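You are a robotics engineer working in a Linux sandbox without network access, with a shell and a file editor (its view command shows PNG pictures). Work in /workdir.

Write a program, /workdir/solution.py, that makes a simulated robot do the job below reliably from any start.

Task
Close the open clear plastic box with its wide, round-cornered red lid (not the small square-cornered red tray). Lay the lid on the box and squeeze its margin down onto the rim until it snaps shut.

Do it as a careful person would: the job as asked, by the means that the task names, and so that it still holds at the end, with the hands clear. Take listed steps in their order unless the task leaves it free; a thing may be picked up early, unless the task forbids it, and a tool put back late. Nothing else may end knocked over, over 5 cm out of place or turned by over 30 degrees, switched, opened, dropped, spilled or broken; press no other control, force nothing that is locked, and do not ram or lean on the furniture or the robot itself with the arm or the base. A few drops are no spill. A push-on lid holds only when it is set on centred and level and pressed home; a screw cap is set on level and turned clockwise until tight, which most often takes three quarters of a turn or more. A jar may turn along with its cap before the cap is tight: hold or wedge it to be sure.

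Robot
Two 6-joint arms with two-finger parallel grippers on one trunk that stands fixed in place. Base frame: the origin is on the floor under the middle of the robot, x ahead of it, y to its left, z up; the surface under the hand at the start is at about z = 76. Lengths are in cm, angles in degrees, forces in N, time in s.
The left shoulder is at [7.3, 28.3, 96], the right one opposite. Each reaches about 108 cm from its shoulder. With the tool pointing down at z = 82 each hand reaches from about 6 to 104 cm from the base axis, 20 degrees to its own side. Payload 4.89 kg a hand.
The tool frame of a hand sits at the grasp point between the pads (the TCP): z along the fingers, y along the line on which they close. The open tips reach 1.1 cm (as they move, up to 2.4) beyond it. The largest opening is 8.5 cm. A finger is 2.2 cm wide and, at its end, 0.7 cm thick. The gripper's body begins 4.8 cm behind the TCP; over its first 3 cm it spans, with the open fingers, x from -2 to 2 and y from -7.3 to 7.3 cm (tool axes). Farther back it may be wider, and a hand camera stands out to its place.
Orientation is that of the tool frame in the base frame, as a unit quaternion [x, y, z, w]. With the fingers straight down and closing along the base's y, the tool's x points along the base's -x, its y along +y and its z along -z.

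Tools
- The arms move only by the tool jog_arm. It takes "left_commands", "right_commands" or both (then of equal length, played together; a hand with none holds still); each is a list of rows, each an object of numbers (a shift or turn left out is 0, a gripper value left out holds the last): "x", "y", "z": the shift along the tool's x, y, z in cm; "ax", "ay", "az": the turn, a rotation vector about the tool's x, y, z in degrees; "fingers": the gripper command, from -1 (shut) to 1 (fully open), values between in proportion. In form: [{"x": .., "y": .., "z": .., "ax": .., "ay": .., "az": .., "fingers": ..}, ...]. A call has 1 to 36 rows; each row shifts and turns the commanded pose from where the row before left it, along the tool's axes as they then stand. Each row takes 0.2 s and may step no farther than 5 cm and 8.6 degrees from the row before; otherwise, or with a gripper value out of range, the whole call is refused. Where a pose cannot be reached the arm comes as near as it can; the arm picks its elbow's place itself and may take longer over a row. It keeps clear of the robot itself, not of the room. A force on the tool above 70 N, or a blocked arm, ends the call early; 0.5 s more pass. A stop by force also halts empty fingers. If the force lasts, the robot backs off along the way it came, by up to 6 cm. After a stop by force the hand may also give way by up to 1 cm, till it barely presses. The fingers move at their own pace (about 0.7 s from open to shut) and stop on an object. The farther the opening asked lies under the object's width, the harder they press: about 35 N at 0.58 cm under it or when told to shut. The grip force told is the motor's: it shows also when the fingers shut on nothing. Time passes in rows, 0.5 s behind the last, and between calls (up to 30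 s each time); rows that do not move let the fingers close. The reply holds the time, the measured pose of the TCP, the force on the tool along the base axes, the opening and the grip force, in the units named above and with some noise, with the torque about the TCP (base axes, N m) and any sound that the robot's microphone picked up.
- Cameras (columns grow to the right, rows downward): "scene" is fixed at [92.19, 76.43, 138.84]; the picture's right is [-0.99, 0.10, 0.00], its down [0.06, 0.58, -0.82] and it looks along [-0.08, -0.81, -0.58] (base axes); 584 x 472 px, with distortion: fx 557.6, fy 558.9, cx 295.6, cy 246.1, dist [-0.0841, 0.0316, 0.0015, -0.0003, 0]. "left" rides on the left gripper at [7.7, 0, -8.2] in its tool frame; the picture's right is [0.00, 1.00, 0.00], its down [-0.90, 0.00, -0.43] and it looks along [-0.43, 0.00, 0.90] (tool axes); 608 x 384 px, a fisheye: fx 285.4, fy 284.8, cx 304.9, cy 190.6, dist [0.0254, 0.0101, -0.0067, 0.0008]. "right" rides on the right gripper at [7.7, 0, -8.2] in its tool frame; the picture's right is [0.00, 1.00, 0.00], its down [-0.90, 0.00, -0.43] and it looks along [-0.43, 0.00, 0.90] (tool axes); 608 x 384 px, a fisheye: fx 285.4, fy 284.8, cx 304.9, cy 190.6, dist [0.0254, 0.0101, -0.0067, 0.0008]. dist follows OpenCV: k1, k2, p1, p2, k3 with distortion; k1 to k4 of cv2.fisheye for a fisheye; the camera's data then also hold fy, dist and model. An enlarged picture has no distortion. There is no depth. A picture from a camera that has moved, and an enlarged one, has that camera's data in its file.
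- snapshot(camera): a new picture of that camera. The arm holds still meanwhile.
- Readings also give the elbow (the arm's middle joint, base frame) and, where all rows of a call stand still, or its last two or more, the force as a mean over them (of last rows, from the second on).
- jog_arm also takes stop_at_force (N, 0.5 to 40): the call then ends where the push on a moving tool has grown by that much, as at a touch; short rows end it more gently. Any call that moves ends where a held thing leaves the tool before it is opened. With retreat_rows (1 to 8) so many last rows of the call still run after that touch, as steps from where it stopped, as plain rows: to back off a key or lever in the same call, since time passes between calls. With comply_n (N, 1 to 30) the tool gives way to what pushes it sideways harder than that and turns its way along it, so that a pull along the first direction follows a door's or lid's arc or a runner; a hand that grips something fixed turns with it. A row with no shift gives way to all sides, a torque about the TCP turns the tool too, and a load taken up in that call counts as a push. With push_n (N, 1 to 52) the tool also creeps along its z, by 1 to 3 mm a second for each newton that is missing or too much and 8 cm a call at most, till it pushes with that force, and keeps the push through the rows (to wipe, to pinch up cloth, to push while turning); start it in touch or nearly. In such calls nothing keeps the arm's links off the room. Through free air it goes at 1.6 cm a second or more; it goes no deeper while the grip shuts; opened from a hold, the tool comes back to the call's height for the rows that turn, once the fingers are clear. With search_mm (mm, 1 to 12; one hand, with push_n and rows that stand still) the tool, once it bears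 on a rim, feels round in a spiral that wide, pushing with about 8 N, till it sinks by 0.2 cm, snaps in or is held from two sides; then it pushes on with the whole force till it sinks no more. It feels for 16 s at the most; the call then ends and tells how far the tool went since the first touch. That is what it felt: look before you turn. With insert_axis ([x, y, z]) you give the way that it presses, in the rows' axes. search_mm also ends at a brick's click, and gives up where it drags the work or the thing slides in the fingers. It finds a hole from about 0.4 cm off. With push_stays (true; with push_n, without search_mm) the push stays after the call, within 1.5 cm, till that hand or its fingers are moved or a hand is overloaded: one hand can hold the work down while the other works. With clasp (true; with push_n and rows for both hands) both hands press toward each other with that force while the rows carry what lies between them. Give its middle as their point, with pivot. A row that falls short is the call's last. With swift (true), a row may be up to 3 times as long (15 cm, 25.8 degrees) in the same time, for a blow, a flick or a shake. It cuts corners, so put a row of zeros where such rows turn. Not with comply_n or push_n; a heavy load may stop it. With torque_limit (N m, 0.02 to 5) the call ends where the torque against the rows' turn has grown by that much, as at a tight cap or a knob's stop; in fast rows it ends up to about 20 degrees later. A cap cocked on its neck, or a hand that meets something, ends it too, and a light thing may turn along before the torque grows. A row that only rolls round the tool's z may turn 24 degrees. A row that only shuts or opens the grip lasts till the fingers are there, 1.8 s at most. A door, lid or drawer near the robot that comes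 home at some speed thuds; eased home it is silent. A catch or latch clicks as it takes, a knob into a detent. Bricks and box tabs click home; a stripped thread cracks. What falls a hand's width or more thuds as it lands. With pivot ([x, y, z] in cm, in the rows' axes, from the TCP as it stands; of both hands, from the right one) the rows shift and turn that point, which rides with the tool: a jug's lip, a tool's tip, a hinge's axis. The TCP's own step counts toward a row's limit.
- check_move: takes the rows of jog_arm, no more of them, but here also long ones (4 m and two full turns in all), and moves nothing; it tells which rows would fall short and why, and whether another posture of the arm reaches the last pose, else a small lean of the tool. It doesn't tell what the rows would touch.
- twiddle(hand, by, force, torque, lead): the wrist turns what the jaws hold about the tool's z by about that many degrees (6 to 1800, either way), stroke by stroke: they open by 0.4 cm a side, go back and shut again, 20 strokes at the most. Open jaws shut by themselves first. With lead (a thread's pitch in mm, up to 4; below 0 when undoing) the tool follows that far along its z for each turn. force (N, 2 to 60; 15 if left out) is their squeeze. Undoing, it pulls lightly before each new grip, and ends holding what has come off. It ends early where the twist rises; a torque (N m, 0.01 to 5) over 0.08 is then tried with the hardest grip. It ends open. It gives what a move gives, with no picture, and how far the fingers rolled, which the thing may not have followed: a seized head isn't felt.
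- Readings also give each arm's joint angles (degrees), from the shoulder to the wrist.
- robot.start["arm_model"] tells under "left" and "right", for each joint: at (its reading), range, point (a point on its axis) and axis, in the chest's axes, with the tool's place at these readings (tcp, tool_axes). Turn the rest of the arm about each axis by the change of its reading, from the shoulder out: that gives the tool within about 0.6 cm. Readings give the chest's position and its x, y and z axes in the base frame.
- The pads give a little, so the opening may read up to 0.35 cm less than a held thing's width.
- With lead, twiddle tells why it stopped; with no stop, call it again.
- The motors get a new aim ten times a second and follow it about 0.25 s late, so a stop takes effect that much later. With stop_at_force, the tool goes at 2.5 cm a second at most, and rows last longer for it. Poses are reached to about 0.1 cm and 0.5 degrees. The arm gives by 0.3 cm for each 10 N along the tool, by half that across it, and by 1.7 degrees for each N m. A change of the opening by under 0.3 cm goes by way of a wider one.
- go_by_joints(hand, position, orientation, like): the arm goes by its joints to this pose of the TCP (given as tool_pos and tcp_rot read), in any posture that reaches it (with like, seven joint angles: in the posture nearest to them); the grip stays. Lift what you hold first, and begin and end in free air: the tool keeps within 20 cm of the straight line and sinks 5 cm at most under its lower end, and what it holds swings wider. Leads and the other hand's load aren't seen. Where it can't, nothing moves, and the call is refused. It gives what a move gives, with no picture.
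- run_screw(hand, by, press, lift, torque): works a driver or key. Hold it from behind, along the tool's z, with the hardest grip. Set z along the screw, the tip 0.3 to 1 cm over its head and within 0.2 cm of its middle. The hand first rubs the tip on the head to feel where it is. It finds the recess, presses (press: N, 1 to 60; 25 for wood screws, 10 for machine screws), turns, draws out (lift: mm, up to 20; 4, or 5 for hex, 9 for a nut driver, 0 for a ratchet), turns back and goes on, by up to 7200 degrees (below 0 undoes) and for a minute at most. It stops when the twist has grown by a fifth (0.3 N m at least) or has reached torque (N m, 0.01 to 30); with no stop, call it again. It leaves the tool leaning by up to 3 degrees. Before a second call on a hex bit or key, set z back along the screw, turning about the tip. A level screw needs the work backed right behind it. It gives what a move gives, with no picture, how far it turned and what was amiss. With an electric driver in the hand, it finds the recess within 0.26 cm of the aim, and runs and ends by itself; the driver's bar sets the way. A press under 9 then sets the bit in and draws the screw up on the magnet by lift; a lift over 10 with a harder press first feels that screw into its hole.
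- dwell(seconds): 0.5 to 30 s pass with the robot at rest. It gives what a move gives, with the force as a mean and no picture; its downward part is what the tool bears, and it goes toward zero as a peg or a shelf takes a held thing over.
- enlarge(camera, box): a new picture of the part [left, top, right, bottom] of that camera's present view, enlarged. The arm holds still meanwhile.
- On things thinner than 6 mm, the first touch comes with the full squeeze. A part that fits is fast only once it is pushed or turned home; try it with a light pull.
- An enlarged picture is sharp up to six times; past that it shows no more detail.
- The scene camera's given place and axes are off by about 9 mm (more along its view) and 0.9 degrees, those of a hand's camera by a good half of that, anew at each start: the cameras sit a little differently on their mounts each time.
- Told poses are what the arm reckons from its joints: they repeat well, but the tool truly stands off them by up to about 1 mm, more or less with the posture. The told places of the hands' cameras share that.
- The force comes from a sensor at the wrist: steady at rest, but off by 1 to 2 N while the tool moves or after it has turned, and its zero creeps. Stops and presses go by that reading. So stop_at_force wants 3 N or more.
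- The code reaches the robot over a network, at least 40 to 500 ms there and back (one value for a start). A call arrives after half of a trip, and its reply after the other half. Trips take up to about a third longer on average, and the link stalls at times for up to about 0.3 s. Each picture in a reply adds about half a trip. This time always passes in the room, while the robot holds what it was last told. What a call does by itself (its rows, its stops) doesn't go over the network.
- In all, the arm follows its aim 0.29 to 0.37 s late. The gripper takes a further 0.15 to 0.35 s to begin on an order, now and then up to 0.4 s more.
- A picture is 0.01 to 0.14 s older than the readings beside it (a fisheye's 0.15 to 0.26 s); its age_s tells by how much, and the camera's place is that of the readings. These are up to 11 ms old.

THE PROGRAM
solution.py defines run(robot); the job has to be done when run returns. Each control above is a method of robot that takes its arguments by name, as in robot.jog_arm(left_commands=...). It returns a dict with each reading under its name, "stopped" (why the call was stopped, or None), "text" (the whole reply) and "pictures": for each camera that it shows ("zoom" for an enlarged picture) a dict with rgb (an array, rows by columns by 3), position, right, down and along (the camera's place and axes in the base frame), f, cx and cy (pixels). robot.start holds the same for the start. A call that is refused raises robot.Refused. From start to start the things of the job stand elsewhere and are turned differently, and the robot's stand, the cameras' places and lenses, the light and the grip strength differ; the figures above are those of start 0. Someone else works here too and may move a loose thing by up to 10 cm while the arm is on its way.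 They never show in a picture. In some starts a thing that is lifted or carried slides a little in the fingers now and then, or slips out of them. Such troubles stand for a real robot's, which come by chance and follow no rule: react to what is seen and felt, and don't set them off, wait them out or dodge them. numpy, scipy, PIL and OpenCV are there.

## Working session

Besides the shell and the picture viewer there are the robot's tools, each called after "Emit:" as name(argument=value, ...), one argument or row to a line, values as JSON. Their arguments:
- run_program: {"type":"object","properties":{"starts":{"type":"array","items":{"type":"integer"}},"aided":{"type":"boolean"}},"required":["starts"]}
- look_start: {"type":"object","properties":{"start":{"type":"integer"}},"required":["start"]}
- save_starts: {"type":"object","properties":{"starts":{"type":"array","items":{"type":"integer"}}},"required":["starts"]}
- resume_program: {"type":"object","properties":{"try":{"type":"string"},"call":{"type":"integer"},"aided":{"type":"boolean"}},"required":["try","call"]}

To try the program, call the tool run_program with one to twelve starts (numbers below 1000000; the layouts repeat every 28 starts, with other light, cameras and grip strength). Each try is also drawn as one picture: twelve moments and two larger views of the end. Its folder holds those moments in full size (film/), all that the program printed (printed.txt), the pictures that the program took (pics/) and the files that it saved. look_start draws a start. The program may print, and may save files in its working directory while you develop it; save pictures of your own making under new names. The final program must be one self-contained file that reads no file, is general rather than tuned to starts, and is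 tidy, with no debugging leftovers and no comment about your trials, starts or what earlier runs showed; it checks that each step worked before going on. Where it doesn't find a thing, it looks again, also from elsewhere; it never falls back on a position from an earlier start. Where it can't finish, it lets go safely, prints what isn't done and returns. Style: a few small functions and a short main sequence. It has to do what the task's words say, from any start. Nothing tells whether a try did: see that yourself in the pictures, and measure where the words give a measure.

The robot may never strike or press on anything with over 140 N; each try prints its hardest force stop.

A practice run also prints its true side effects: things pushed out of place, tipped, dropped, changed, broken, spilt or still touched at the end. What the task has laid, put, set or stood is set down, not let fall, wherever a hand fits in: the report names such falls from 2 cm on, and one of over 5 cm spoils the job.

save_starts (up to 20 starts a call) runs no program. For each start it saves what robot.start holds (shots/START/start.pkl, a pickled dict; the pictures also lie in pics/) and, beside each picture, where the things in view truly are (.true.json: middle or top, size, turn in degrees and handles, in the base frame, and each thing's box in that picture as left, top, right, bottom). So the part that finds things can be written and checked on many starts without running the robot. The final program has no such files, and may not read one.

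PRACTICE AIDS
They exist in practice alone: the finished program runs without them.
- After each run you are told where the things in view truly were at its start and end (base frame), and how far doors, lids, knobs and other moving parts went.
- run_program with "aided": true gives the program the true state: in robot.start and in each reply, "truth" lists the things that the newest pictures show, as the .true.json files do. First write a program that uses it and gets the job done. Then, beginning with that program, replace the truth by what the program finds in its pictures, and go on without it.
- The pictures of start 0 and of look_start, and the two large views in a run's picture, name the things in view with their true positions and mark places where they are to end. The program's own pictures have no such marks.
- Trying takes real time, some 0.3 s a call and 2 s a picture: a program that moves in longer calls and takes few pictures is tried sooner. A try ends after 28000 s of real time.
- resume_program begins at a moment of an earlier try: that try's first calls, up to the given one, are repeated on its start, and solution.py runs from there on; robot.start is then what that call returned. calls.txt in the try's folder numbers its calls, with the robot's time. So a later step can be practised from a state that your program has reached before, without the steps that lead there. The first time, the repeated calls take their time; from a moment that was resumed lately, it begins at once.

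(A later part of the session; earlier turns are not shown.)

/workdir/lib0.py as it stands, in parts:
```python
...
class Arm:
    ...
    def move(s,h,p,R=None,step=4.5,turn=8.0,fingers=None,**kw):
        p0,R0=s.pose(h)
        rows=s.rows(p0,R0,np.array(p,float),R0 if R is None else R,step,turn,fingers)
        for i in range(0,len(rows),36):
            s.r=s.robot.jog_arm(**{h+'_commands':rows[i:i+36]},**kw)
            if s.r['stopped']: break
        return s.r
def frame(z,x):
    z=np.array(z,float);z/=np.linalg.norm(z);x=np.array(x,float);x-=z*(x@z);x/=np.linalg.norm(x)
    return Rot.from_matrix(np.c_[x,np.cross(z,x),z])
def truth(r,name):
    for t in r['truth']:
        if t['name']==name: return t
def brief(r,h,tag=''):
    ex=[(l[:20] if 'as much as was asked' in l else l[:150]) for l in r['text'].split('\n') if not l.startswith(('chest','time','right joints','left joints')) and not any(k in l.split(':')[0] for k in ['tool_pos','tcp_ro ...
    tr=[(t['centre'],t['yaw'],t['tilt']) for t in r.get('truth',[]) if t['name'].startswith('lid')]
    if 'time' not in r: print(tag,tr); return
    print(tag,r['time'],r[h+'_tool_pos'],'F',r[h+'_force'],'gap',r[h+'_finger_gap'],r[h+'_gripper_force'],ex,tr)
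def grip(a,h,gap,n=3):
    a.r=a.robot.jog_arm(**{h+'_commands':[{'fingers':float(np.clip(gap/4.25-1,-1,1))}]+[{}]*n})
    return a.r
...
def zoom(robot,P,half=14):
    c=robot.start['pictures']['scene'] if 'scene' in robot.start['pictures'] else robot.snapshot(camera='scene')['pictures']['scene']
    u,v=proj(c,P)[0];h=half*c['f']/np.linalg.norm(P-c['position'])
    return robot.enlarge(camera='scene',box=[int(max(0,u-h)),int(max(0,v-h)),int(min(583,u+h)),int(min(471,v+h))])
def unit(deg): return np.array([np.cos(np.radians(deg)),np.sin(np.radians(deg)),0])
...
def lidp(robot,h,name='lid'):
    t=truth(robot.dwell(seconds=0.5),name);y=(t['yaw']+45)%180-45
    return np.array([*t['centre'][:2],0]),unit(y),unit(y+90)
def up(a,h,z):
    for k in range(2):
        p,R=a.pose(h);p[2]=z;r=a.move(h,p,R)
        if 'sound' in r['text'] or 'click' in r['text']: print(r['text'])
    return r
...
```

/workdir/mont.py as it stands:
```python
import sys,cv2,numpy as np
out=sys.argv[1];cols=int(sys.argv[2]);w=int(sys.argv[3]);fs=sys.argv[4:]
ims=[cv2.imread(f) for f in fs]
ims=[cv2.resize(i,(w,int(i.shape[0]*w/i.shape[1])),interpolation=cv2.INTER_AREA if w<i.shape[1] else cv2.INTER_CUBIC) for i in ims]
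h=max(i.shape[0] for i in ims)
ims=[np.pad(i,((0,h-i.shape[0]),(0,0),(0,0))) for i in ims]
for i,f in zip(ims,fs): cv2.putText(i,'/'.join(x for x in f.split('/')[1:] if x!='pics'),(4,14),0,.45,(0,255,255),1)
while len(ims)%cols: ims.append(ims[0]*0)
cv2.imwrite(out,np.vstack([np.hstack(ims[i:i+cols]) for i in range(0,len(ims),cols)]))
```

View /workdir/my/m.png

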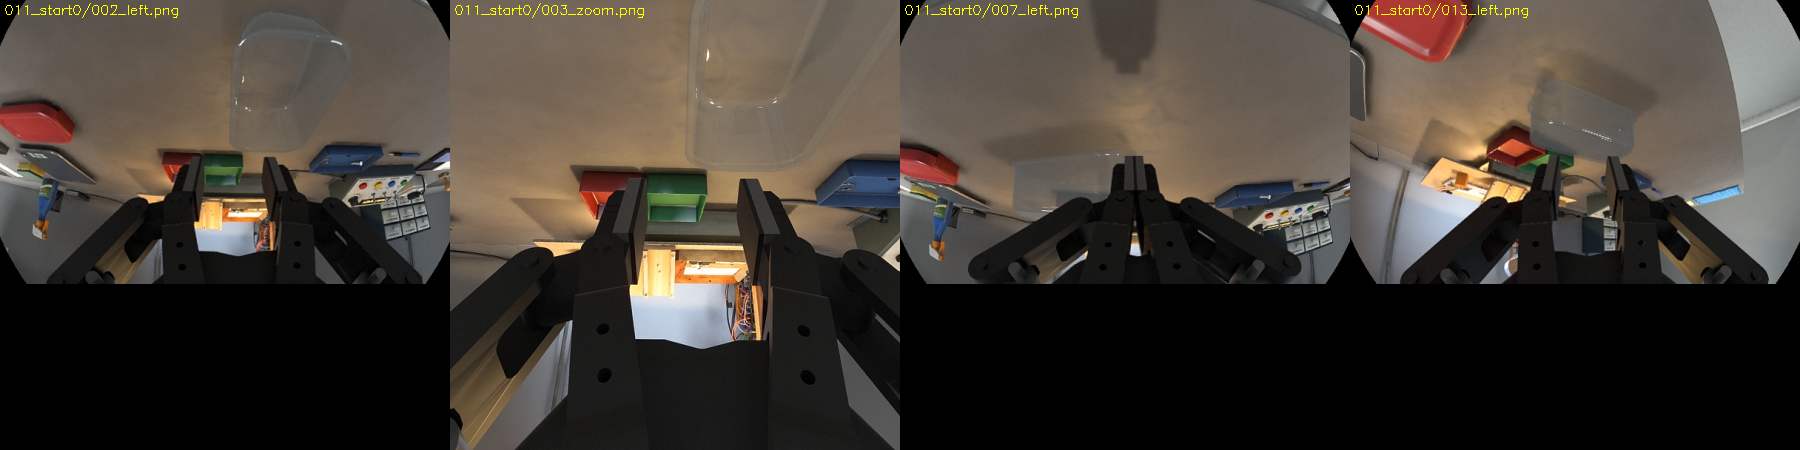

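```bash
cd /workdir && ls runs/011_start0/film; python3 -c "
import cv2,glob,numpy as np
fs=sorted(glob.glob('runs/011_start0/film/*'))
ims=[cv2.imread(f) for f in fs[1:7]];print(ims[0].shape)
"; python3 mont.py my/m.png 2 800 $(ls runs/011_start0/film/*.png | sed -n 2,5p)
```

```text
00_0s.png
01_0s.png
02_6s.png
03_6s.png
04_6s.png
05_6s.png
06_13s.png
07_13s.png
08_13s.png
09_13s.png
10_17s.png
11_17s.png
(400, 640, 3)
```

View /workdir/my/m.png

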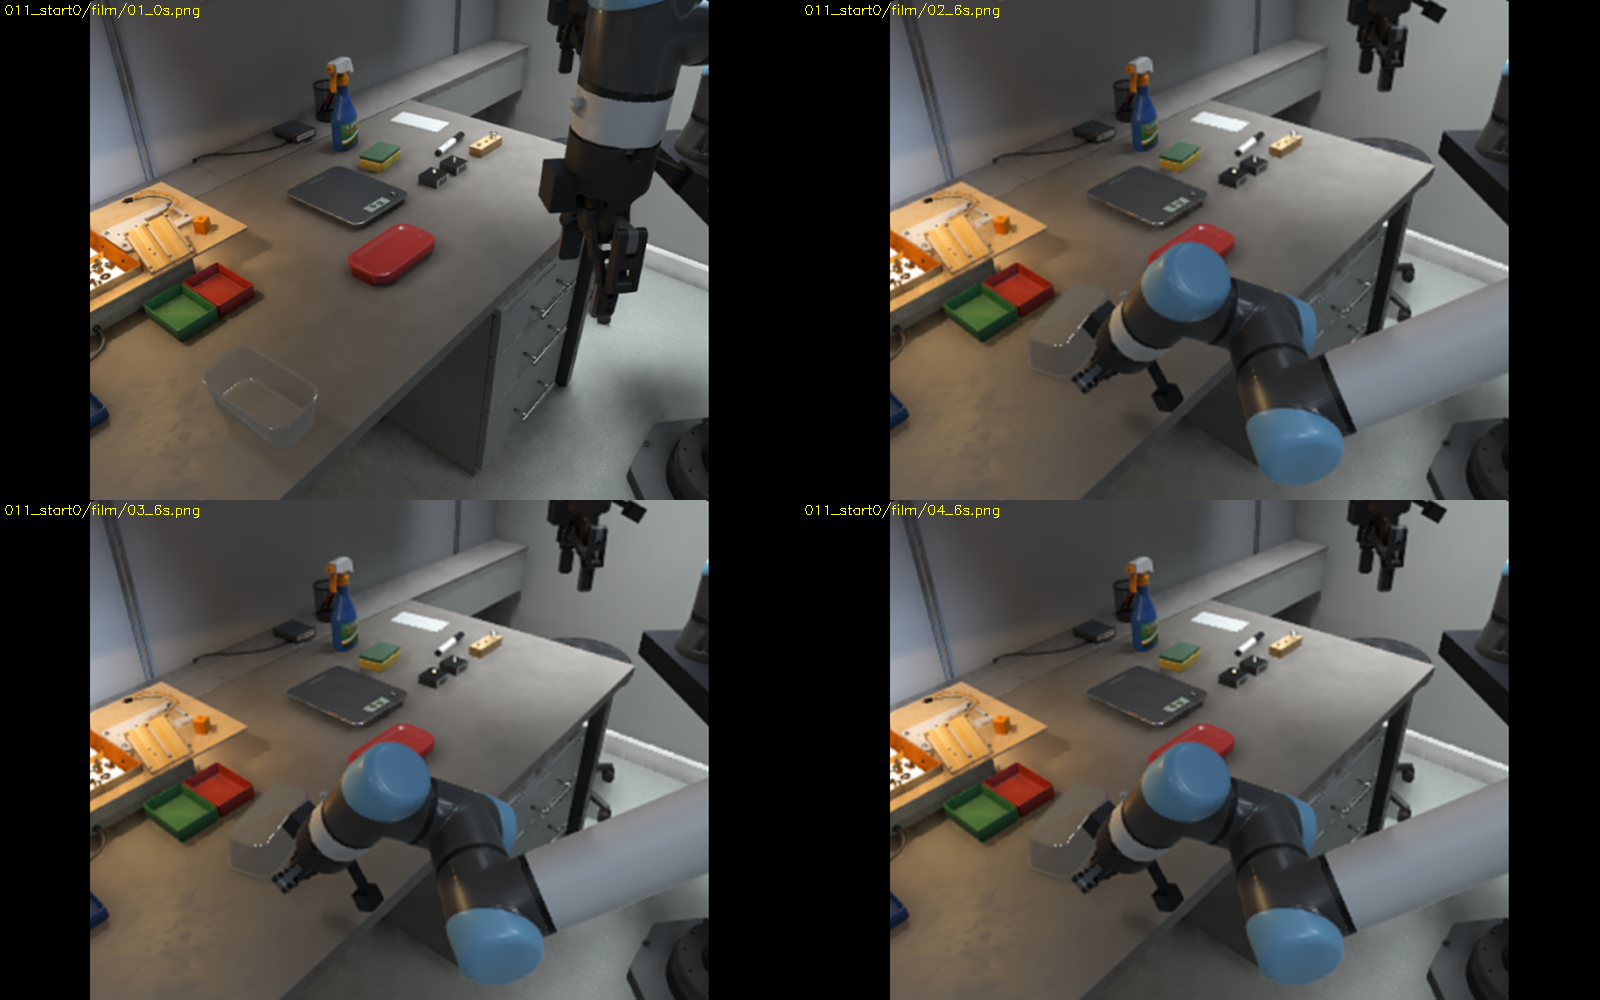

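```bash
cd /workdir && cat lib0.py > solution.py; cat >> solution.py <<'EOF'
def run(robot):
    a=Arm(robot);h='left'
    t=truth(robot.start,'lidded plastic box');b=np.array([*t['centre'][:2],0]);y=t['yaw']-180
    def tool(y,tilt):
        u=unit(y);return frame(-Z*np.cos(np.radians(tilt))+u*np.sin(np.radians(tilt)),-u)
    def pose(b,y,tilt,z):
        R=tool(y,tilt);return b-unit(y)*3-unit(y+90)*4.2+Z*z,R
    a.move(h,*pose(b,y,35,90),fingers=-0.1)
    for z in [85,84,83.5,83,82.5,82]:
        brief(a.move(h,*pose(b,y,35,z),stop_at_force=3),h,'down')
        robot.snapshot(camera=h)
        if a.r['stopped']: break
    zoom(robot,b+Z*80,12)
EOF
```

```text
(no output)
```

Emit:
run_program(
  starts=[0],
  aided=true,
)

```text
start 0: the program ran to its end; ended at 11 s after 14 calls; force stops 0; side effects: none; picture: runs/012_start0/film.png
truly, at the start (base frame, cm): lidded plastic box middle [105.6, 22.9, 79.0], turned 138.0 degrees; lid middle [84.9, -11.3, 77.8], turned -135.0 degrees; brass hex nut middle [72.8, -40.3, 78.5], turned -133.0 degrees
truly, at the end (base frame, cm): lidded plastic box middle [105.6, 22.9, 79.0], turned 138.0 degrees; green pass tray middle [120.8, 1.5, 77.4], turned -135.0 degrees; red reject tray middle [115.4, -3.9, 77.4], turned -135.0 degrees; undersize washer middle [130.6, 21.9, 76.5], turned -135.0 degrees; blue goods tray middle [135.1, 23.4, 77.1], turned -135.0 degrees; lid middle [84.9, -11.3, 77.8], turned -135.0 degrees; grey console cable middle [137.9, 12.8, 76.5]; long hex bolt middle [139.3, 24.8, 76.9], turned -35.0 degrees; hex nut middle [133.7, -0.9, 82.3], turned -123.0 degrees; small washer middle [133.2, -3.2, 82.1], turned -135.0 degrees; small orange block middle [119.1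, -15.5, 83.3], turned -107.0 degrees; long hex bolt middle [135.4, -1.0, 82.5], turned -39.0 degrees; short hex bolt middle [133.3, -5.8, 82.6], turned 58.0 degrees; short hex bolt middle [134.9, -4.6, 82.6], turned 59.0 degrees; large washer middle [137.2, -2.8, 82.1], turned -135.0 degrees; small hex nut middle [136.5, -4.5, 82.3], turned -100.0 degrees
down 5.3 [100.57, 21.75, 85.03] F [1.1, 0.4, -0.3] gap 3.83 0.1 [] [([105.6, 22.9, 79.0], 138.0, 0), ([84.9, -11.3, 77.8], -135.0, 0)]
down 6.6 [100.58, 21.87, 84.02] F [-0.1, -0.1, 0.4] gap 3.83 0.0 [] [([105.6, 22.9, 79.0], 138.0, 0), ([84.9, -11.3, 77.8], -135.0, 0)]
down 7.7 [100.55, 21.74, 83.51] F [0.1, -0.3, 0.0] gap 3.83 0.0 [] [([105.6, 22.9, 79.0], 138.0, 0), ([84.9, -11.3, 77.8], -135.0, 0)]
down 8.8 [100.58, 21.75, 82.99] F [-0.1, 0.9, 0.0] gap 3.83 0.0 [] [([105.6, 22.9, 79.0], 138.0, 0), ([84.9, -11.3, 77.8], -135.0, 0)]
down 9.9 [100.56, 21.84, 82.45] F [-0.3, -0.2, -0.2] gap 3.83 0.1 [] [([105.6, 22.9, 79.0], 138.0, 0), ([84.9, -11.3, 77.8], -135.0, 0)]
down 11.1 [100.54, 21.73, 82.07] F [0.2, -0.1, -0.7] gap 3.83 0.0 [] [([105.6, 22.9, 79.0], 138.0, 0), ([84.9, -11.3, 77.8], -135.0, 0)]
```

```bash
cd /workdir && python3 mont.py my/m.png 2 600 $(ls runs/012_start0/pics/*.png | grep -v 000_ | tail -2)
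```

```text
(no output)
```

View /workdir/my/m.png

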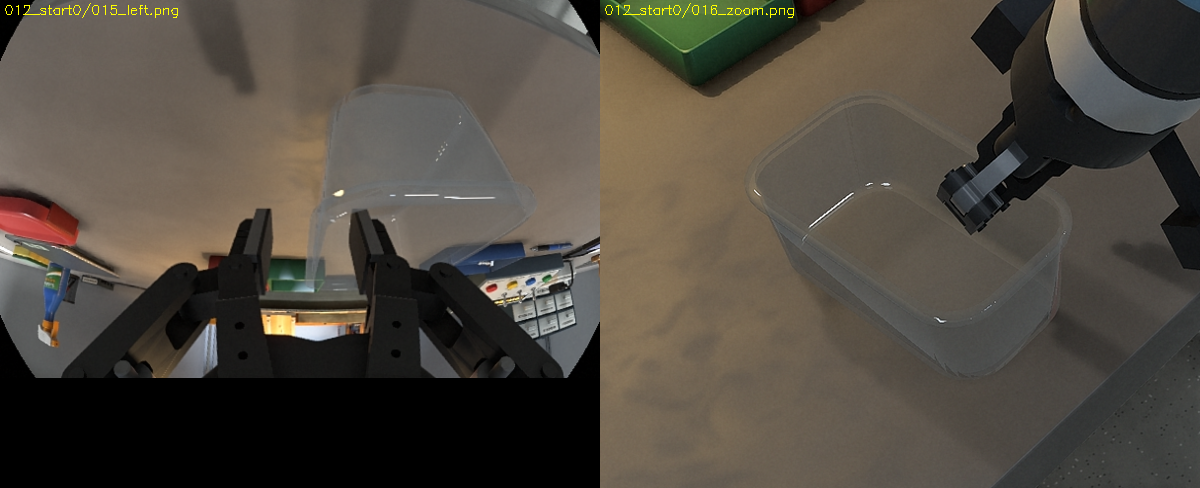

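```bash
cd /workdir && cat lib0.py > solution.py; cat >> solution.py <<'EOF'
def run(robot):
    a=Arm(robot);h='left'
    t=truth(robot.start,'lidded plastic box');b=np.array([*t['centre'][:2],0]);y=t['yaw']-180
    def tool(y,tilt):
        u=unit(y);return frame(-Z*np.cos(np.radians(tilt))+u*np.sin(np.radians(tilt)),-u)
    def pose(b,y,tilt,z):
        R=tool(y,tilt);return b-unit(y)*3-unit(y+90)*4.2+Z*z,R
    brief(a.move(h,*pose(b,y,35,90),fingers=-0.1),h,'above')
    robot.snapshot(camera=h)
    robot.enlarge(camera=h,box=[150,80,454,384])
    brief(a.move(h,*pose(b,y,35,86.5)),h,'down')
    for i in range(2): a.r=robot.dwell(seconds=0.5);brief(a.r,h,'wait')
    t=truth(a.r,'lidded plastic box');b=np.array([*t['centre'][:2],0]);y=t['yaw']-180
    a.move(h,*pose(b,y,35,90))
    brief(a.move(h,*pose(b,y,35,82)),h,'down')
    brief(grip(a,h,0),h,'grip')
    brief(a.move(h,*pose(b-unit(45)*8,y+20,35,82),step=1,turn=2),h,'slide')
    brief(a.move(h,*pose(b-unit(45)*16,y+45,35,82),step=1,turn=2),h,'slide')
    brief(grip(a,h,3),h,'open')
    brief(a.move(h,*pose(b-unit(45)*16,y+45,35,92)),h,'up')
EOF
```

```text
(no output)
```

Emit:
run_program(
  starts=[0],
  aided=true,
)

```text
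start 0: the program ran to its end; ended at 21 s after 13 calls; force stops 0; side effects: none; picture: runs/013_start0/film.png
truly, at the start (base frame, cm): lidded plastic box middle [105.6, 22.9, 79.0], turned 138.0 degrees; lid middle [84.9, -11.3, 77.8], turned -135.0 degrees; brass hex nut middle [72.8, -40.3, 78.5], turned -133.0 degrees
truly, at the end (base frame, cm): lidded plastic box middle [94.2, 11.4, 79.0], turned -178.0 degrees; lid middle [84.9, -11.3, 77.8], turned -135.0 degrees; red reject tray middle [115.4, -3.9, 77.4], turned -135.0 degrees; green pass tray middle [120.8, 1.5, 77.4], turned -135.0 degrees; small orange block middle [119.1, -15.5, 83.3], turned -107.0 degrees; flat digital scale tare button middle [82.7, -32.4, 77.9], slid to -0.0 (shut 0.0, open 0.2); hex nut middle [133.7, -0.9, 82.3], turned -123.0 degrees; small washer middle [133.2, -3.2, 82.1], turned -135.0 degrees; undersize washer middle [130.6, 21.9, 76.5], turned -135.0 degrees; flat digital scale middle [92.6, -34.6, 76.9], turned -135.0 degrees; short hex bolt middle [133.3, -5.8, 82.6], turned 58.0 degrees; brass hex nut middle [72.8, -40.3, 78.5], turned -133.0 degrees
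truly, parts that move: flat digital scale tare button slides from 0 (shut) to 2 (open) mm: -0 at the start, -0 to -0 on the way, -0 at the end
above 2.5 [100.53, 21.8, 89.95] F [1.4, -0.4, -0.1] gap 3.89 0.0 [] [([105.6, 22.9, 79.0], 138.0, 0), ([84.9, -11.3, 77.8], -135.0, 0)]
down 3.8 [100.58, 21.72, 86.52] F [2.4, 0.1, -0.1] gap 3.83 0.1 [] [([105.6, 22.9, 79.0], 138.0, 0), ([84.9, -11.3, 77.8], -135.0, 0)]
wait 4.9 [100.59, 21.75, 86.53] F [1.5, -0.3, 0.0] gap 3.83 0.0 [] [([105.6, 22.9, 79.0], 138.0, 0), ([84.9, -11.3, 77.8], -135.0, 0)]
wait 6.0 [100.59, 21.75, 86.53] F [1.7, 0.2, -0.1] gap 3.83 0.1 [] [([105.6, 22.9, 79.0], 138.0, 0), ([84.9, -11.3, 77.8], -135.0, 0)]
down 8.1 [100.53, 21.76, 82.08] F [1.7, 0.7, -0.4] gap 3.83 0.0 [] [([105.6, 22.9, 79.0], 138.0, 0), ([84.9, -11.3, 77.8], -135.0, 0)]
grip 10.2 [100.59, 21.85, 82.38] F [1.4, 1.5, 3.9] gap 0.76 34.9 [] [([105.5, 22.8, 79.2], 138.0, 3), ([84.9, -11.3, 77.8], -135.0, 0)]
slide 13.0 [95.65, 14.49, 82.39] F [2.2, 2.1, 7.2] gap 0.76 34.7 [] [([99.9, 17.0, 79.2], 158.0, 3), ([84.9, -11.3, 77.8], -135.0, 0)]
slide 16.4 [91.53, 7.2, 82.32] F [2.4, 2.0, 7.2] gap 0.79 34.8 [] [([94.3, 11.3, 79.2], -177.0, 2), ([84.9, -11.3, 77.8], -135.0, 0)]
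open 19.3 [91.51, 7.29, 82.45] F [1.5, 0.0, 0.1] gap 3.0 0.1 [] [([94.2, 11.4, 79.0], -178.0, 0), ([84.9, -11.3, 77.8], -135.0, 0)]
up 20.7 [91.48, 7.45, 91.22] F [1.6, -0.4, -0.8] gap 3.0 0.0 [] [([94.2, 11.4, 79.0], -178.0, 0), ([84.9, -11.3, 77.8], -135.0, 0)]
```

```bash
cd /workdir && cat > carry.py <<'EOF'
MODE='tab'
def run(robot):
    a=Arm(robot);h='right';f=open('log.txt','w')
    def log(tag):
        t=truth(a.r,'lid');p,R=a.pose(h)
        print(tag,a.r['time'],'z',p[2],'gap',a.r[h+'_finger_gap'],a.r[h+'_gripper_force'],'rel',np.round(R.inv().apply(t['centre']-p),1),t['yaw'],t['tilt'],'LOST' if a.r['stopped'] else '',file=f,flush=True)
    for k in range(4):
        c,u,v=lidp(robot,h)
        if MODE=='tab': R=frame(-Z,-u);g=c-u*9.3+Z*78.45;gaps=[8.5,6,0]
        else: R=frame(-Z,v);g=c-u*7.9+Z*80.7;gaps=[4,2,0]
        a.move(h,g+Z*7,R,fingers=gaps[0]/4.25-1)
        c2,u,v=lidp(robot,h)
        if np.linalg.norm(c2-c)>.3: print('MOVED',c,c2,file=f);continue
        a.move(h,g,R,step=1)
        for gap in gaps[1:]: grip(a,h,gap)
        log('grip')
        for P in [g+Z*2,g+Z*7,g+Z*7-u*10,g+Z*7-u*20,g+Z*7-u*10,g+Z*7,g+Z*7-u*20,g+Z*7,g+Z*.1]:
            a.move(h,P,R,step=1.5);log('  go')
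            if a.r['stopped']: break
        else:
            grip(a,h,gaps[0]);a.move(h,g+Z*9,R);return
        up(a,h,88)
EOF
cat lib0.py carry.py > solution.py
```

```text
(no output)
```

Emit:
run_program(
  starts=[1,2,3,4,5,6,7,8,9,10],
  aided=true,
)

```text
start 1: the program ran to its end; ended at 35 s after 17 calls; force stops 0; side effects: none; picture: runs/014_start1/film.png
truly, at the start (base frame, cm): lidded plastic box middle [96.0, 8.9, 79.0], turned -174.0 degrees; lid middle [84.9, -11.3, 77.8], turned -135.0 degrees; brass hex nut middle [72.8, -40.3, 78.5], turned -133.0 degrees; flat digital scale tare button middle [82.7, -32.4, 77.9], slid to -0.0 (shut 0.0, open 0.2); M8 thread gauge middle [72.8, -40.3, 77.7], turned -133.0 degrees; M6 thread gauge middle [67.2, -45.9, 77.7], turned -136.0 degrees; flat digital scale middle [92.6, -34.6, 76.9], turned -135.0 degrees
truly, at the end (base frame, cm): lidded plastic box middle [96.0, 8.9, 79.0], turned -174.0 degrees; lid middle [84.9, -11.5, 77.8], turned -135.0 degrees; flat digital scale tare button middle [82.7, -32.4, 77.9], slid to -0.0 (shut 0.0, open 0.2); flat digital scale middle [92.6, -34.6, 76.9], turned -135.0 degrees; brass hex nut middle [72.8, -40.3, 78.5], turned -133.0 degrees; M8 thread gauge middle [72.8, -40.3, 77.7], turned -133.0 degrees; M6 thread gauge middle [67.2, -45.9, 77.7], turned -136.0 degrees; bench sponge middle [84.2, -51.6, 77.6]; red reject tray middle [115.4, -3.9, 77.4], turned -135.0 degrees; small orange block middle [119.1, -15.5, 83.3], turned -107.0 degrees; marker pen middle [65.8, -58.7, 76.9], turned -127.0 degrees; beech bolt stand middle [57.3, -55.9, 77.2], turned -135.0 degrees
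truly, parts that move: flat digital scale tare button slides from 0 (shut) to 2 (open) mm: -0 at the start, -0 to -0 on the way, -0 at the end; top tool pedestal drawer slides from 0 (shut) to 455 (open) mm: 0 at the start, 0 to 0 on the way, 0 at the end

start 2: the program ran to its end; ended at 75 s after 43 calls; force stops 0; side effects: none; picture: runs/014_start2/film.png
truly, at the start (base frame, cm): lidded plastic box middle [95.8, 31.2, 79.0], turned 42.0 degrees; brass hex nut middle [69.3, -29.7, 78.5], turned -133.0 degrees; M8 thread gauge middle [69.3, -29.7, 77.7], turned -133.0 degrees; M6 thread gauge middle [63.6, -35.3, 77.7], turned -136.0 degrees; flat digital scale tare button middle [79.1, -21.8, 77.9], slid to -0.0 (shut 0.0, open 0.2); lid middle [81.3, -0.7, 77.8], turned -135.0 degrees; thin hex bolt middle [56.1, -42.9, 77.8], turned -135.0 degrees
truly, at the end (base frame, cm): lidded plastic box middle [95.8, 31.2, 79.0], turned 42.0 degrees; lid middle [68.7, -12.9, 77.8], turned -138.0 degrees; brass hex nut middle [69.3, -29.7, 78.5], turned -133.0 degrees; M8 thread gauge middle [69.3, -29.7, 77.7], turned -133.0 degrees; M6 thread gauge middle [63.6, -35.3, 77.7], turned -136.0 degrees; flat digital scale tare button middle [79.1, -21.8, 77.9], slid to -0.0 (shut 0.0, open 0.2); thin hex bolt middle [56.1, -42.9, 77.8], turned -135.0 degrees; beech bolt stand middle [53.7, -45.2, 77.2], turned -135.0 degrees; flat digital scale middle [89.1, -24.0, 76.9], turned -135.0 degrees; bench sponge middle [80.6, -41.0, 77.6]; marker pen middle [62.2, -48.1, 76.9], turned -127.0 degrees; top tool pedestal drawer middle [58.2, -31.3, 50.3], slid to 0.0 (shut 0.0, open 45.5); glass cleaner bottle trigger middle [90.6, -48.2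, 94.0], turned to -0.0 degrees (shut 0.0, open 20.0); glass cleaner bottle middle [89.1, -50.9, 87.2], turned -120.0 degrees
truly, parts that move: flat digital scale tare button slides from 0 (shut) to 2 (open) mm: -0 at the start, -0 to -0 on the way, -0 at the end; glass cleaner bottle trigger turns from 0 (shut) to 20 (open) degrees: -0 at the start, -0 to -0 on the way, -0 at the end; top tool pedestal drawer slides from 0 (shut) to 455 (open) mm: 0 at the start, 0 to 0 on the way, 0 at the end

start 3: the program ran to its end; ended at 77 s after 44 calls; force stops 0; side effects: none; picture: runs/014_start3/film.png
truly, at the start (base frame, cm): lidded plastic box middle [84.1, 6.2, 79.0], turned 51.0 degrees; brass hex nut middle [72.8, -40.3, 78.5], turned -133.0 degrees; M8 thread gauge middle [72.8, -40.3, 77.7], turned -133.0 degrees; flat digital scale tare button middle [82.7, -32.4, 77.9], slid to -0.0 (shut 0.0, open 0.2); M6 thread gauge middle [67.2, -45.9, 77.7], turned -136.0 degrees; lid middle [84.9, -11.3, 77.8], turned -135.0 degrees; thin hex bolt middle [59.6, -53.5, 77.8], turned -135.0 degrees; beech bolt stand middle [57.3, -55.9, 77.2], turned -135.0 degrees; flat digital scale middle [92.6, -34.6, 76.9], turned -135.0 degrees; thick hex bolt middle [54.9, -58.2, 78.2], turned -135.0 degrees; marker pen middle [65.8, -58.7, 76.9], turned -127.0 degrees; bench sponge middle [84.2, -51.6, 77.6]
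truly, at the end (base frame, cm): lidded plastic box middle [84.1, 6.2, 79.0], turned 51.0 degrees; lid middle [78.4, -18.0, 77.8], turned -134.0 degrees; flat digital scale tare button middle [82.7, -32.4, 77.9], slid to -0.0 (shut 0.0, open 0.2); brass hex nut middle [72.8, -40.3, 78.5], turned -133.0 degrees; M8 thread gauge middle [72.8, -40.3, 77.7], turned -133.0 degrees; M6 thread gauge middle [67.2, -45.9, 77.7], turned -136.0 degrees; flat digital scale middle [92.6, -34.6, 76.9], turned -135.0 degrees; bench sponge middle [84.2, -51.6, 77.6]; thin hex bolt middle [59.6, -53.5, 77.8], turned -135.0 degrees; beech bolt stand middle [57.3, -55.9, 77.2], turned -135.0 degrees; marker pen middle [65.8, -58.7, 76.9], turned -127.0 degrees; thick hex bolt middle [54.9, -58.2, 78.2], turned -135.0 degrees; top tool pedestal drawer middle [61.7, -41.9, 50.3], slid to 0.0 (shut 0.0, open 45.5); glass cleaner bottle middle [92.6, -61.5, 87.2], turned -120.0 degrees
truly, parts that move: flat digital scale tare button slides from 0 (shut) to 2 (open) mm: -0 at the start, -0 to -0 on the way, -0 at the end; top tool pedestal drawer slides from 0 (shut) to 455 (open) mm: 0 at the start, 0 to 0 on the way, 0 at the end

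start 4: the program ran to its end; ended at 100 s after 57 calls; force stops 0; side effects: none; picture: runs/014_start4/film.png
truly, at the start (base frame, cm): lidded plastic box middle [87.9, 15.6, 79.0], turned -168.0 degrees; brass hex nut middle [69.3, -36.8, 78.5], turned -133.0 degrees; M8 thread gauge middle [69.3, -36.8, 77.7], turned -133.0 degrees; flat digital scale tare button middle [79.1, -28.9, 77.9], slid to -0.0 (shut 0.0, open 0.2); M6 thread gauge middle [63.6, -42.4, 77.7], turned -136.0 degrees; flat digital scale middle [89.1, -31.1, 76.9], turned -135.0 degrees; bench sponge middle [80.6, -48.1, 77.6]; thin hex bolt middle [56.1, -50.0, 77.8], turned -135.0 degrees; lid middle [81.3, -7.8, 77.8], turned -135.0 degrees; marker pen middle [62.2, -55.2, 76.9], turned -127.0 degrees; beech bolt stand middle [53.7, -52.3, 77.2], turned -135.0 degrees; thick hex bolt middle [51.4, -54.7, 78.2], turned -135.0 degrees; glass cleaner bottle middle [89.1, -58.0, 87.2], turned -120.0 degrees
truly, at the end (base frame, cm): lidded plastic box middle [87.9, 15.6, 79.0], turned -168.0 degrees; lid middle [62.9, -26.3, 77.8], turned -135.0 degrees; M6 thread gauge middle [63.6, -42.4, 77.7], turned -136.0 degrees; brass hex nut middle [69.3, -36.8, 78.5], turned -133.0 degrees; M8 thread gauge middle [69.3, -36.8, 77.7], turned -133.0 degrees; thin hex bolt middle [56.1, -50.0, 77.8], turned -135.0 degrees; beech bolt stand middle [53.7, -52.3, 77.2], turned -135.0 degrees; thick hex bolt middle [51.4, -54.7, 78.2], turned -135.0 degrees; flat digital scale tare button middle [79.1, -28.9, 77.9], slid to -0.0 (shut 0.0, open 0.2); marker pen middle [62.2, -55.2, 76.9], turned -127.0 degrees; bench sponge middle [80.6, -48.1, 77.6]; flat digital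 scale middle [89.1, -31.1, 76.9], turned -135.0 degrees; top tool pedestal drawer middle [58.2, -38.4, 50.3], slid to 0.0 (shut 0.0, open 45.5); glass cleaner bottle middle [89.1, -58.0, 87.2], turned -120.0 degrees; white lens cloth middle [68.0, -72.0, 76.1], its own corners [[64.2, -64.5, 76.1], [64.3, -64.7, 76.2], [75.9, -73.9, 76.2], [75.9, -73.7, 76.1]], 54% lying open
truly, parts that move: flat digital scale tare button slides from 0 (shut) to 2 (open) mm: -0 at the start, -0 to -0 on the way, -0 at the end; top tool pedestal drawer slides from 0 (shut) to 455 (open) mm: 0 at the start, 0 to 0 on the way, 0 at the end; middle tool pedestal drawer slides from 0 (shut) to 455 (open) mm: 0 at the start, 0 to 0 on the way, 0 at the end

start 5: the program ran to its end; ended at 59 s after 31 calls; force stops 0; side effects: none; picture: runs/014_start5/film.png
truly, at the start (base frame, cm): lidded plastic box middle [91.5, 19.4, 79.0], turned 166.0 degrees; lid middle [81.3, -7.8, 77.8], turned -135.0 degrees; brass hex nut middle [69.3, -36.8, 78.5], turned -133.0 degrees; M8 thread gauge middle [69.3, -36.8, 77.7], turned -133.0 degrees; flat digital scale tare button middle [79.1, -28.9, 77.9], slid to -0.0 (shut 0.0, open 0.2)
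truly, at the end (base frame, cm): lidded plastic box middle [91.5, 19.4, 79.0], turned 166.0 degrees; lid middle [76.6, -12.5, 77.8], turned -135.0 degrees; flat digital scale tare button middle [79.1, -28.9, 77.9], slid to -0.0 (shut 0.0, open 0.2); brass hex nut middle [69.3, -36.8, 78.5], turned -133.0 degrees; M8 thread gauge middle [69.3, -36.8, 77.7], turned -133.0 degrees; flat digital scale middle [89.1, -31.1, 76.9], turned -135.0 degrees; M6 thread gauge middle [63.6, -42.4, 77.7], turned -136.0 degrees; bench sponge middle [80.6, -48.1, 77.6]; marker pen middle [62.2, -55.1, 76.9], turned -127.0 degrees; top tool pedestal drawer middle [58.2, -38.4, 50.3], slid to 0.0 (shut 0.0, open 45.5); glass cleaner bottle middle [89.1, -58.0, 87.2], turned -120.0 degrees
truly, parts that move: flat digital scale tare button slides from 0 (shut) to 2 (open) mm: -0 at the start, -0 to -0 on the way, -0 at the end; top tool pedestal drawer slides from 0 (shut) to 455 (open) mm: 0 at the start, 0 to 0 on the way, 0 at the end

start 6: the program ran to its end; ended at 48 s after 28 calls; force stops 0; side effects: none; picture: runs/014_start6/film.png
truly, at the start (base frame, cm): lidded plastic box middle [103.6, 27.4, 79.0], turned 151.0 degrees; brass hex nut middle [69.3, -36.8, 78.5], turned -133.0 degrees; flat digital scale tare button middle [79.1, -28.9, 77.9], slid to -0.0 (shut 0.0, open 0.2); M8 thread gauge middle [69.3, -36.8, 77.7], turned -133.0 degrees; M6 thread gauge middle [63.6, -42.4, 77.7], turned -136.0 degrees; lid middle [81.3, -7.8, 77.8], turned -135.0 degrees; flat digital scale middle [89.1, -31.1, 76.9], turned -135.0 degrees; thin hex bolt middle [56.1, -50.0, 77.8], turned -135.0 degrees; bench sponge middle [80.6, -48.1,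 77.6]; beech bolt stand middle [53.7, -52.3, 77.2], turned -135.0 degrees; glass cleaner bottle trigger middle [90.6, -55.3, 94.0], turned to -0.0 degrees (shut 0.0, open 20.0)
truly, at the end (base frame, cm): lidded plastic box middle [103.6, 27.4, 79.0], turned 151.0 degrees; lid middle [79.0, -8.8, 77.8], turned -148.0 degrees; flat digital scale tare button middle [79.1, -28.9, 77.9], slid to -0.0 (shut 0.0, open 0.2); brass hex nut middle [69.3, -36.8, 78.5], turned -133.0 degrees; M8 thread gauge middle [69.3, -36.8, 77.7], turned -133.0 degrees; flat digital scale middle [89.1, -31.1, 76.9], turned -135.0 degrees; M6 thread gauge middle [63.6, -42.4, 77.7], turned -136.0 degrees; bench sponge middle [80.6, -48.1, 77.6]; beech bolt stand middle [53.7, -52.3, 77.2], turned -135.0 degrees; marker pen middle [62.2, -55.1, 76.9], turned -127.0 degrees; red reject tray middle [111.9, -0.4, 77.4], turned -135.0 degrees; small orange block middle [115.5, -12.0, 83.3], turned -107.0 degrees
truly, parts that move: flat digital scale tare button slides from 0 (shut) to 2 (open) mm: -0 at the start, -0 to -0 on the way, -0 at the end; glass cleaner bottle trigger turns from 0 (shut) to 20 (open) degrees: -0 at the start, -0 to -0 on the way, -0 at the end; top tool pedestal drawer slides from 0 (shut) to 455 (open) mm: 0 at the start, 0 to 0 on the way, 0 at the end

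start 7: the program ran to its end; ended at 36 s after 17 calls; force stops 0; side effects: none; picture: runs/014_start7/film.png
truly, at the start (base frame, cm): lidded plastic box middle [102.7, 27.5, 79.0], turned -76.0 degrees; lid middle [81.3, -7.8, 77.8], turned -135.0 degrees; brass hex nut middle [69.3, -36.8, 78.5], turned -133.0 degrees; flat digital scale tare button middle [79.1, -28.9, 77.9], slid to -0.0 (shut 0.0, open 0.2); M8 thread gauge middle [69.3, -36.8, 77.7], turned -133.0 degrees
truly, at the end (base frame, cm): lidded plastic box middle [102.7, 27.5, 79.0], turned -76.0 degrees; lid middle [81.4, -7.8, 77.8], turned -135.0 degrees; flat digital scale tare button middle [79.1, -28.9, 77.9], slid to -0.0 (shut 0.0, open 0.2); flat digital scale middle [89.1, -31.1, 76.9], turned -135.0 degrees; brass hex nut middle [69.3, -36.8, 78.5], turned -133.0 degrees; M8 thread gauge middle [69.3, -36.8, 77.7], turned -133.0 degrees; M6 thread gauge middle [63.6, -42.4, 77.7], turned -136.0 degrees; bench sponge middle [80.6, -48.1, 77.6]; small orange block middle [115.5, -12.0, 83.3], turned -107.0 degrees; red reject tray middle [111.9, -0.4, 77.4], turned -135.0 degrees; marker pen middle [62.2, -55.1, 76.9], turned -127.0 degrees; glass cleaner bottle trigger middle [90.6, -55.3, 94.0], turned to -0.0 degrees (shut 0.0, open 20.0)
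truly, parts that move: flat digital scale tare button slides from 0 (shut) to 2 (open) mm: -0 at the start, -0 to -0 on the way, -0 at the end; glass cleaner bottle trigger turns from 0 (shut) to 20 (open) degrees: -0 at the start, -0 to -0 on the way, -0 at the end; top tool pedestal drawer slides from 0 (shut) to 455 (open) mm: 0 at the start, 0 to 0 on the way, 0 at the end

start 8: the program ran to its end; ended at 35 s after 17 calls; force stops 0; side effects: none; picture: runs/014_start8/film.png
truly, at the start (base frame, cm): lidded plastic box middle [96.2, 25.2, 79.0], turned -52.0 degrees; brass hex nut middle [72.8, -33.2, 78.5], turned -133.0 degrees; M8 thread gauge middle [72.8, -33.2, 77.7], turned -133.0 degrees; flat digital scale tare button middle [82.7, -25.4, 77.9], slid to -0.0 (shut 0.0, open 0.2); M6 thread gauge middle [67.2, -38.9, 77.7], turned -136.0 degrees; lid middle [84.9, -4.2, 77.8], turned -135.0 degrees; thin hex bolt middle [59.6, -46.4, 77.8], turned -135.0 degrees; flat digital scale middle [92.6, -27.6, 76.9], turned -135.0 degrees; bench sponge middle [84.2, -44.5, 77.6]; beech bolt stand middle [57.3, -48.8, 77.2], turned -135.0 degrees; marker pen middle [65.8, -51.6, 76.9], turned -127.0 degrees; thick hex bolt middle [54.9, -51.1, 78.2], turned -135.0 degrees; glass cleaner bottle trigger middle [94.2, -51.8, 94.0], turned to -0.0 degrees (shut 0.0, open 20.0)
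truly, at the end (base frame, cm): lidded plastic box middle [96.2, 25.2, 79.0], turned -52.0 degrees; lid middle [84.8, -4.3, 77.8], turned -135.0 degrees; flat digital scale tare button middle [82.7, -25.4, 77.9], slid to -0.0 (shut 0.0, open 0.2); flat digital scale middle [92.6, -27.6, 76.9], turned -135.0 degrees; brass hex nut middle [72.8, -33.2, 78.5], turned -133.0 degrees; M8 thread gauge middle [72.8, -33.2, 77.7], turned -133.0 degrees; M6 thread gauge middle [67.2, -38.9, 77.7], turned -136.0 degrees; bench sponge middle [84.2, -44.5, 77.6]; red reject tray middle [115.4, 3.1, 77.4], turned -135.0 degrees; small orange block middle [119.1, -8.5, 83.3], turned -107.0 degrees; thin hex bolt middle [59.6, -46.4, 77.8], turned -135.0 degrees; marker pen middle [65.8, -51.6, 76.9], turned -127.0 degrees; glass cleaner bottle trigger middle [94.2, -51.8, 94.0], turned to -0.0 degrees (shut 0.0, open 20.0); beech bolt stand middle [57.3, -48.8, 77.2], turned -135.0 degrees
truly, parts that move: flat digital scale tare button slides from 0 (shut) to 2 (open) mm: -0 at the start, -0 to -0 on the way, -0 at the end; glass cleaner bottle trigger turns from 0 (shut) to 20 (open) degrees: -0 at the start, -0 to -0 on the way, -0 at the end; top tool pedestal drawer slides from 0 (shut) to 455 (open) mm: 0 at the start, 0 to 0 on the way, 0 at the end

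start 9: the program ran to its end; ended at 92 s after 51 calls; force stops 0; side effects: none; picture: runs/014_start9/film.png
truly, at the start (base frame, cm): lidded plastic box middle [99.1, -2.5, 79.0], turned 49.0 degrees; brass hex nut middle [69.3, -43.8, 78.5], turned -133.0 degrees; M8 thread gauge middle [69.3, -43.8, 77.7], turned -133.0 degrees; flat digital scale tare button middle [79.1, -36.0, 77.9], slid to -0.0 (shut 0.0, open 0.2); M6 thread gauge middle [63.6, -49.5, 77.7], turned -136.0 degrees; lid middle [81.3, -14.8, 77.8], turned -135.0 degrees; thin hex bolt middle [56.1, -57.0, 77.8], turned -135.0 degrees; beech bolt stand middle [53.8, -59.4, 77.2], turned -135.0 degrees; flat digital scale middle [89.1, -38.2, 76.9], turned -135.0 degrees; thick hex bolt middle [51.4, -61.7, 78.2], turned -135.0 degrees; bench sponge middle [80.6, -55.1, 77.6]; marker pen middle [62.2, -62.2, 76.9], turned -127.0 degrees
truly, at the end (base frame, cm): lidded plastic box middle [99.1, -2.5, 79.0], turned 49.0 degrees; lid middle [42.8, -52.0, 77.8], turned -140.0 degrees; thick hex bolt middle [51.4, -61.7, 78.2], turned -135.0 degrees; beech bolt stand middle [53.8, -59.4, 77.2], turned -135.0 degrees; thin hex bolt middle [56.1, -57.0, 77.8], turned -135.0 degrees; marker pen middle [62.2, -62.2, 76.9], turned -127.0 degrees; M6 thread gauge middle [63.6, -49.5, 77.7], turned -136.0 degrees; brass hex nut middle [69.3, -43.8, 78.5], turned -133.0 degrees; M8 thread gauge middle [69.3, -43.8, 77.7], turned -133.0 degrees; white lens cloth middle [68.0, -79.0, 76.1], its own corners [[64.2, -71.6, 76.1], [64.3, -71.7, 76.2], [76.0, -80.9, 76.2], [76.0, -80.8, 76.1]], 54% lying open
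truly, parts that move: flat digital scale tare button slides from 0 (shut) to 2 (open) mm: -0 at the start, -0 to -0 on the way, -0 at the end; glass cleaner bottle trigger turns from 0 (shut) to 20 (open) degrees: -0 at the start, -0 to -0 on the way, -0 at the end; top tool pedestal drawer slides from 0 (shut) to 455 (open) mm: 0 at the start, 0 to 0 on the way, 0 at the end; middle tool pedestal drawer slides from 0 (shut) to 455 (open) mm: 0 at the start, 0 to 0 on the way, 0 at the end

start 10: the program crashed; ended at 1 s after 1 calls; force stops 0; side effects: none; picture: runs/014_start10/film.png
truly, at the start (base frame, cm): lidded plastic box middle [97.2, 10.2, 79.0], turned 113.0 degrees; brass hex nut middle [76.4, -36.8, 78.5], turned -133.0 degrees; M6 thread gauge middle [70.7, -42.4, 77.7], turned -136.0 degrees; M8 thread gauge middle [76.4, -36.8, 77.7], turned -133.0 degrees; thin hex bolt middle [63.2, -50.0, 77.8], turned -135.0 degrees
truly, at the end (base frame, cm): lidded plastic box middle [97.2, 10.2, 79.0], turned 113.0 degrees; brass hex nut middle [76.4, -36.8, 78.5], turned -133.0 degrees; M6 thread gauge middle [70.7, -42.4, 77.7], turned -136.0 degrees; M8 thread gauge middle [76.4, -36.8, 77.7], turned -133.0 degrees; thin hex bolt middle [63.2, -50.0, 77.8], turned -135.0 degrees
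Traceback (most recent call last):
  File "solution.py", line 71, in run
    c,u,v=lidp(robot,h)
          ~~~~^^^^^^^^^
  File "solution.py", line 51, in lidp
    t=truth(robot.dwell(seconds=0.5),name);y=(t['yaw']+45)%180-45
                                              ~^^^^^^^
TypeError: 'NoneType' object is not subscriptable
```

```bash
cd /workdir && cat > lg.py <<'EOF'
import sys,glob,re
for d in sorted(glob.glob(f'runs/{sys.argv[1]}_*')):
    out=[];last=None
    for l in open(d+'/log.txt'):
        w=l.split()
        if w[0]=='MOVED': out.append(l.strip());continue
        rel=[float(x) for x in re.search(r'\[(.*)\]',l).group(1).split()];tilt=l.split(']')[1].split()[1]
        if w[0]=='grip': out.append(f'| grip t{w[1]} F{w[6]} gap{w[5]}');t0=float(w[1]);last=(rel,tilt);n=0;continue
        n+=1
        if 'LOST' in l: out.append(f'LOST seg{n} +{float(w[1])-t0:.1f}s')
        elif max(abs(a-b) for a,b in zip(rel,last[0]))>.25: out.append(f'slid seg{n} {rel} tilt{tilt} gap{w[5]}');last=(rel,tilt)
    print(d[9:],' '.join(out))
EOF
python3 lg.py 014
```

```text
start1 | grip t10.6 F36.9 gap5.01
start10 
start2 | grip t10.7 F34.9 gap4.99 LOST seg4 +7.0s | grip t28.9 F34.3 gap4.99 LOST seg6 +11.8s | grip t52.0 F34.3 gap4.99
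start3 | grip t12.0 F24.6 gap5.01 slid seg2 [-9.2, 0.0, 7.7] tilt0 gap3.89 LOST seg3 +4.3s | grip t30.8 F25.2 gap5.01 LOST seg2 +3.9s | grip t49.0 F24.6 gap5.01 slid seg3 [-9.8, 0.1, 7.7] tilt0 gap3.89 LOST seg4 +6.8s | grip t70.0 F25.2 gap5.01 slid seg2 [-9.0, 0.0, 7.5] tilt1 gap4.45 LOST seg3 +4.3s
start4 | grip t10.3 F28.4 gap5.02 LOST seg7 +15.6s | grip t37.8 F27.6 gap5.02 LOST seg6 +11.3s | grip t61.0 F27.9 gap5.02 LOST seg3 +4.8s | grip t77.2 F27.2 gap5.02
start5 | grip t11.0 F41.1 gap4.99 slid seg5 [-9.5, 0.0, 1.1] tilt3 gap4.99 LOST seg6 +11.5s | grip t34.7 F42.0 gap4.99
start6 | grip t10.1 F28.3 gap5.0 LOST seg3 +4.6s | grip t26.0 F27.6 gap5.0
start7 | grip t11.4 F41.6 gap5.0
start8 | grip t11.4 F31.5 gap5.0
start9 | grip t11.5 F32.6 gap5.0 LOST seg5 +9.8s | grip t34.2 F33.3 gap5.0 LOST seg4 +8.1s | grip t55.4 F33.2 gap5.0 slid seg6 [-9.4, 0.0, 1.3] tilt4 gap5.0 LOST seg7 +15.6s | grip t84.1 F32.6 gap5.0 LOST seg3 +5.8s
```

```bash
cd /workdir
sed -i "s/MODE='tab'/MODE='margin'/" carry.py; cat lib0.py carry.py > solution.py
```

```text
(no output)
```

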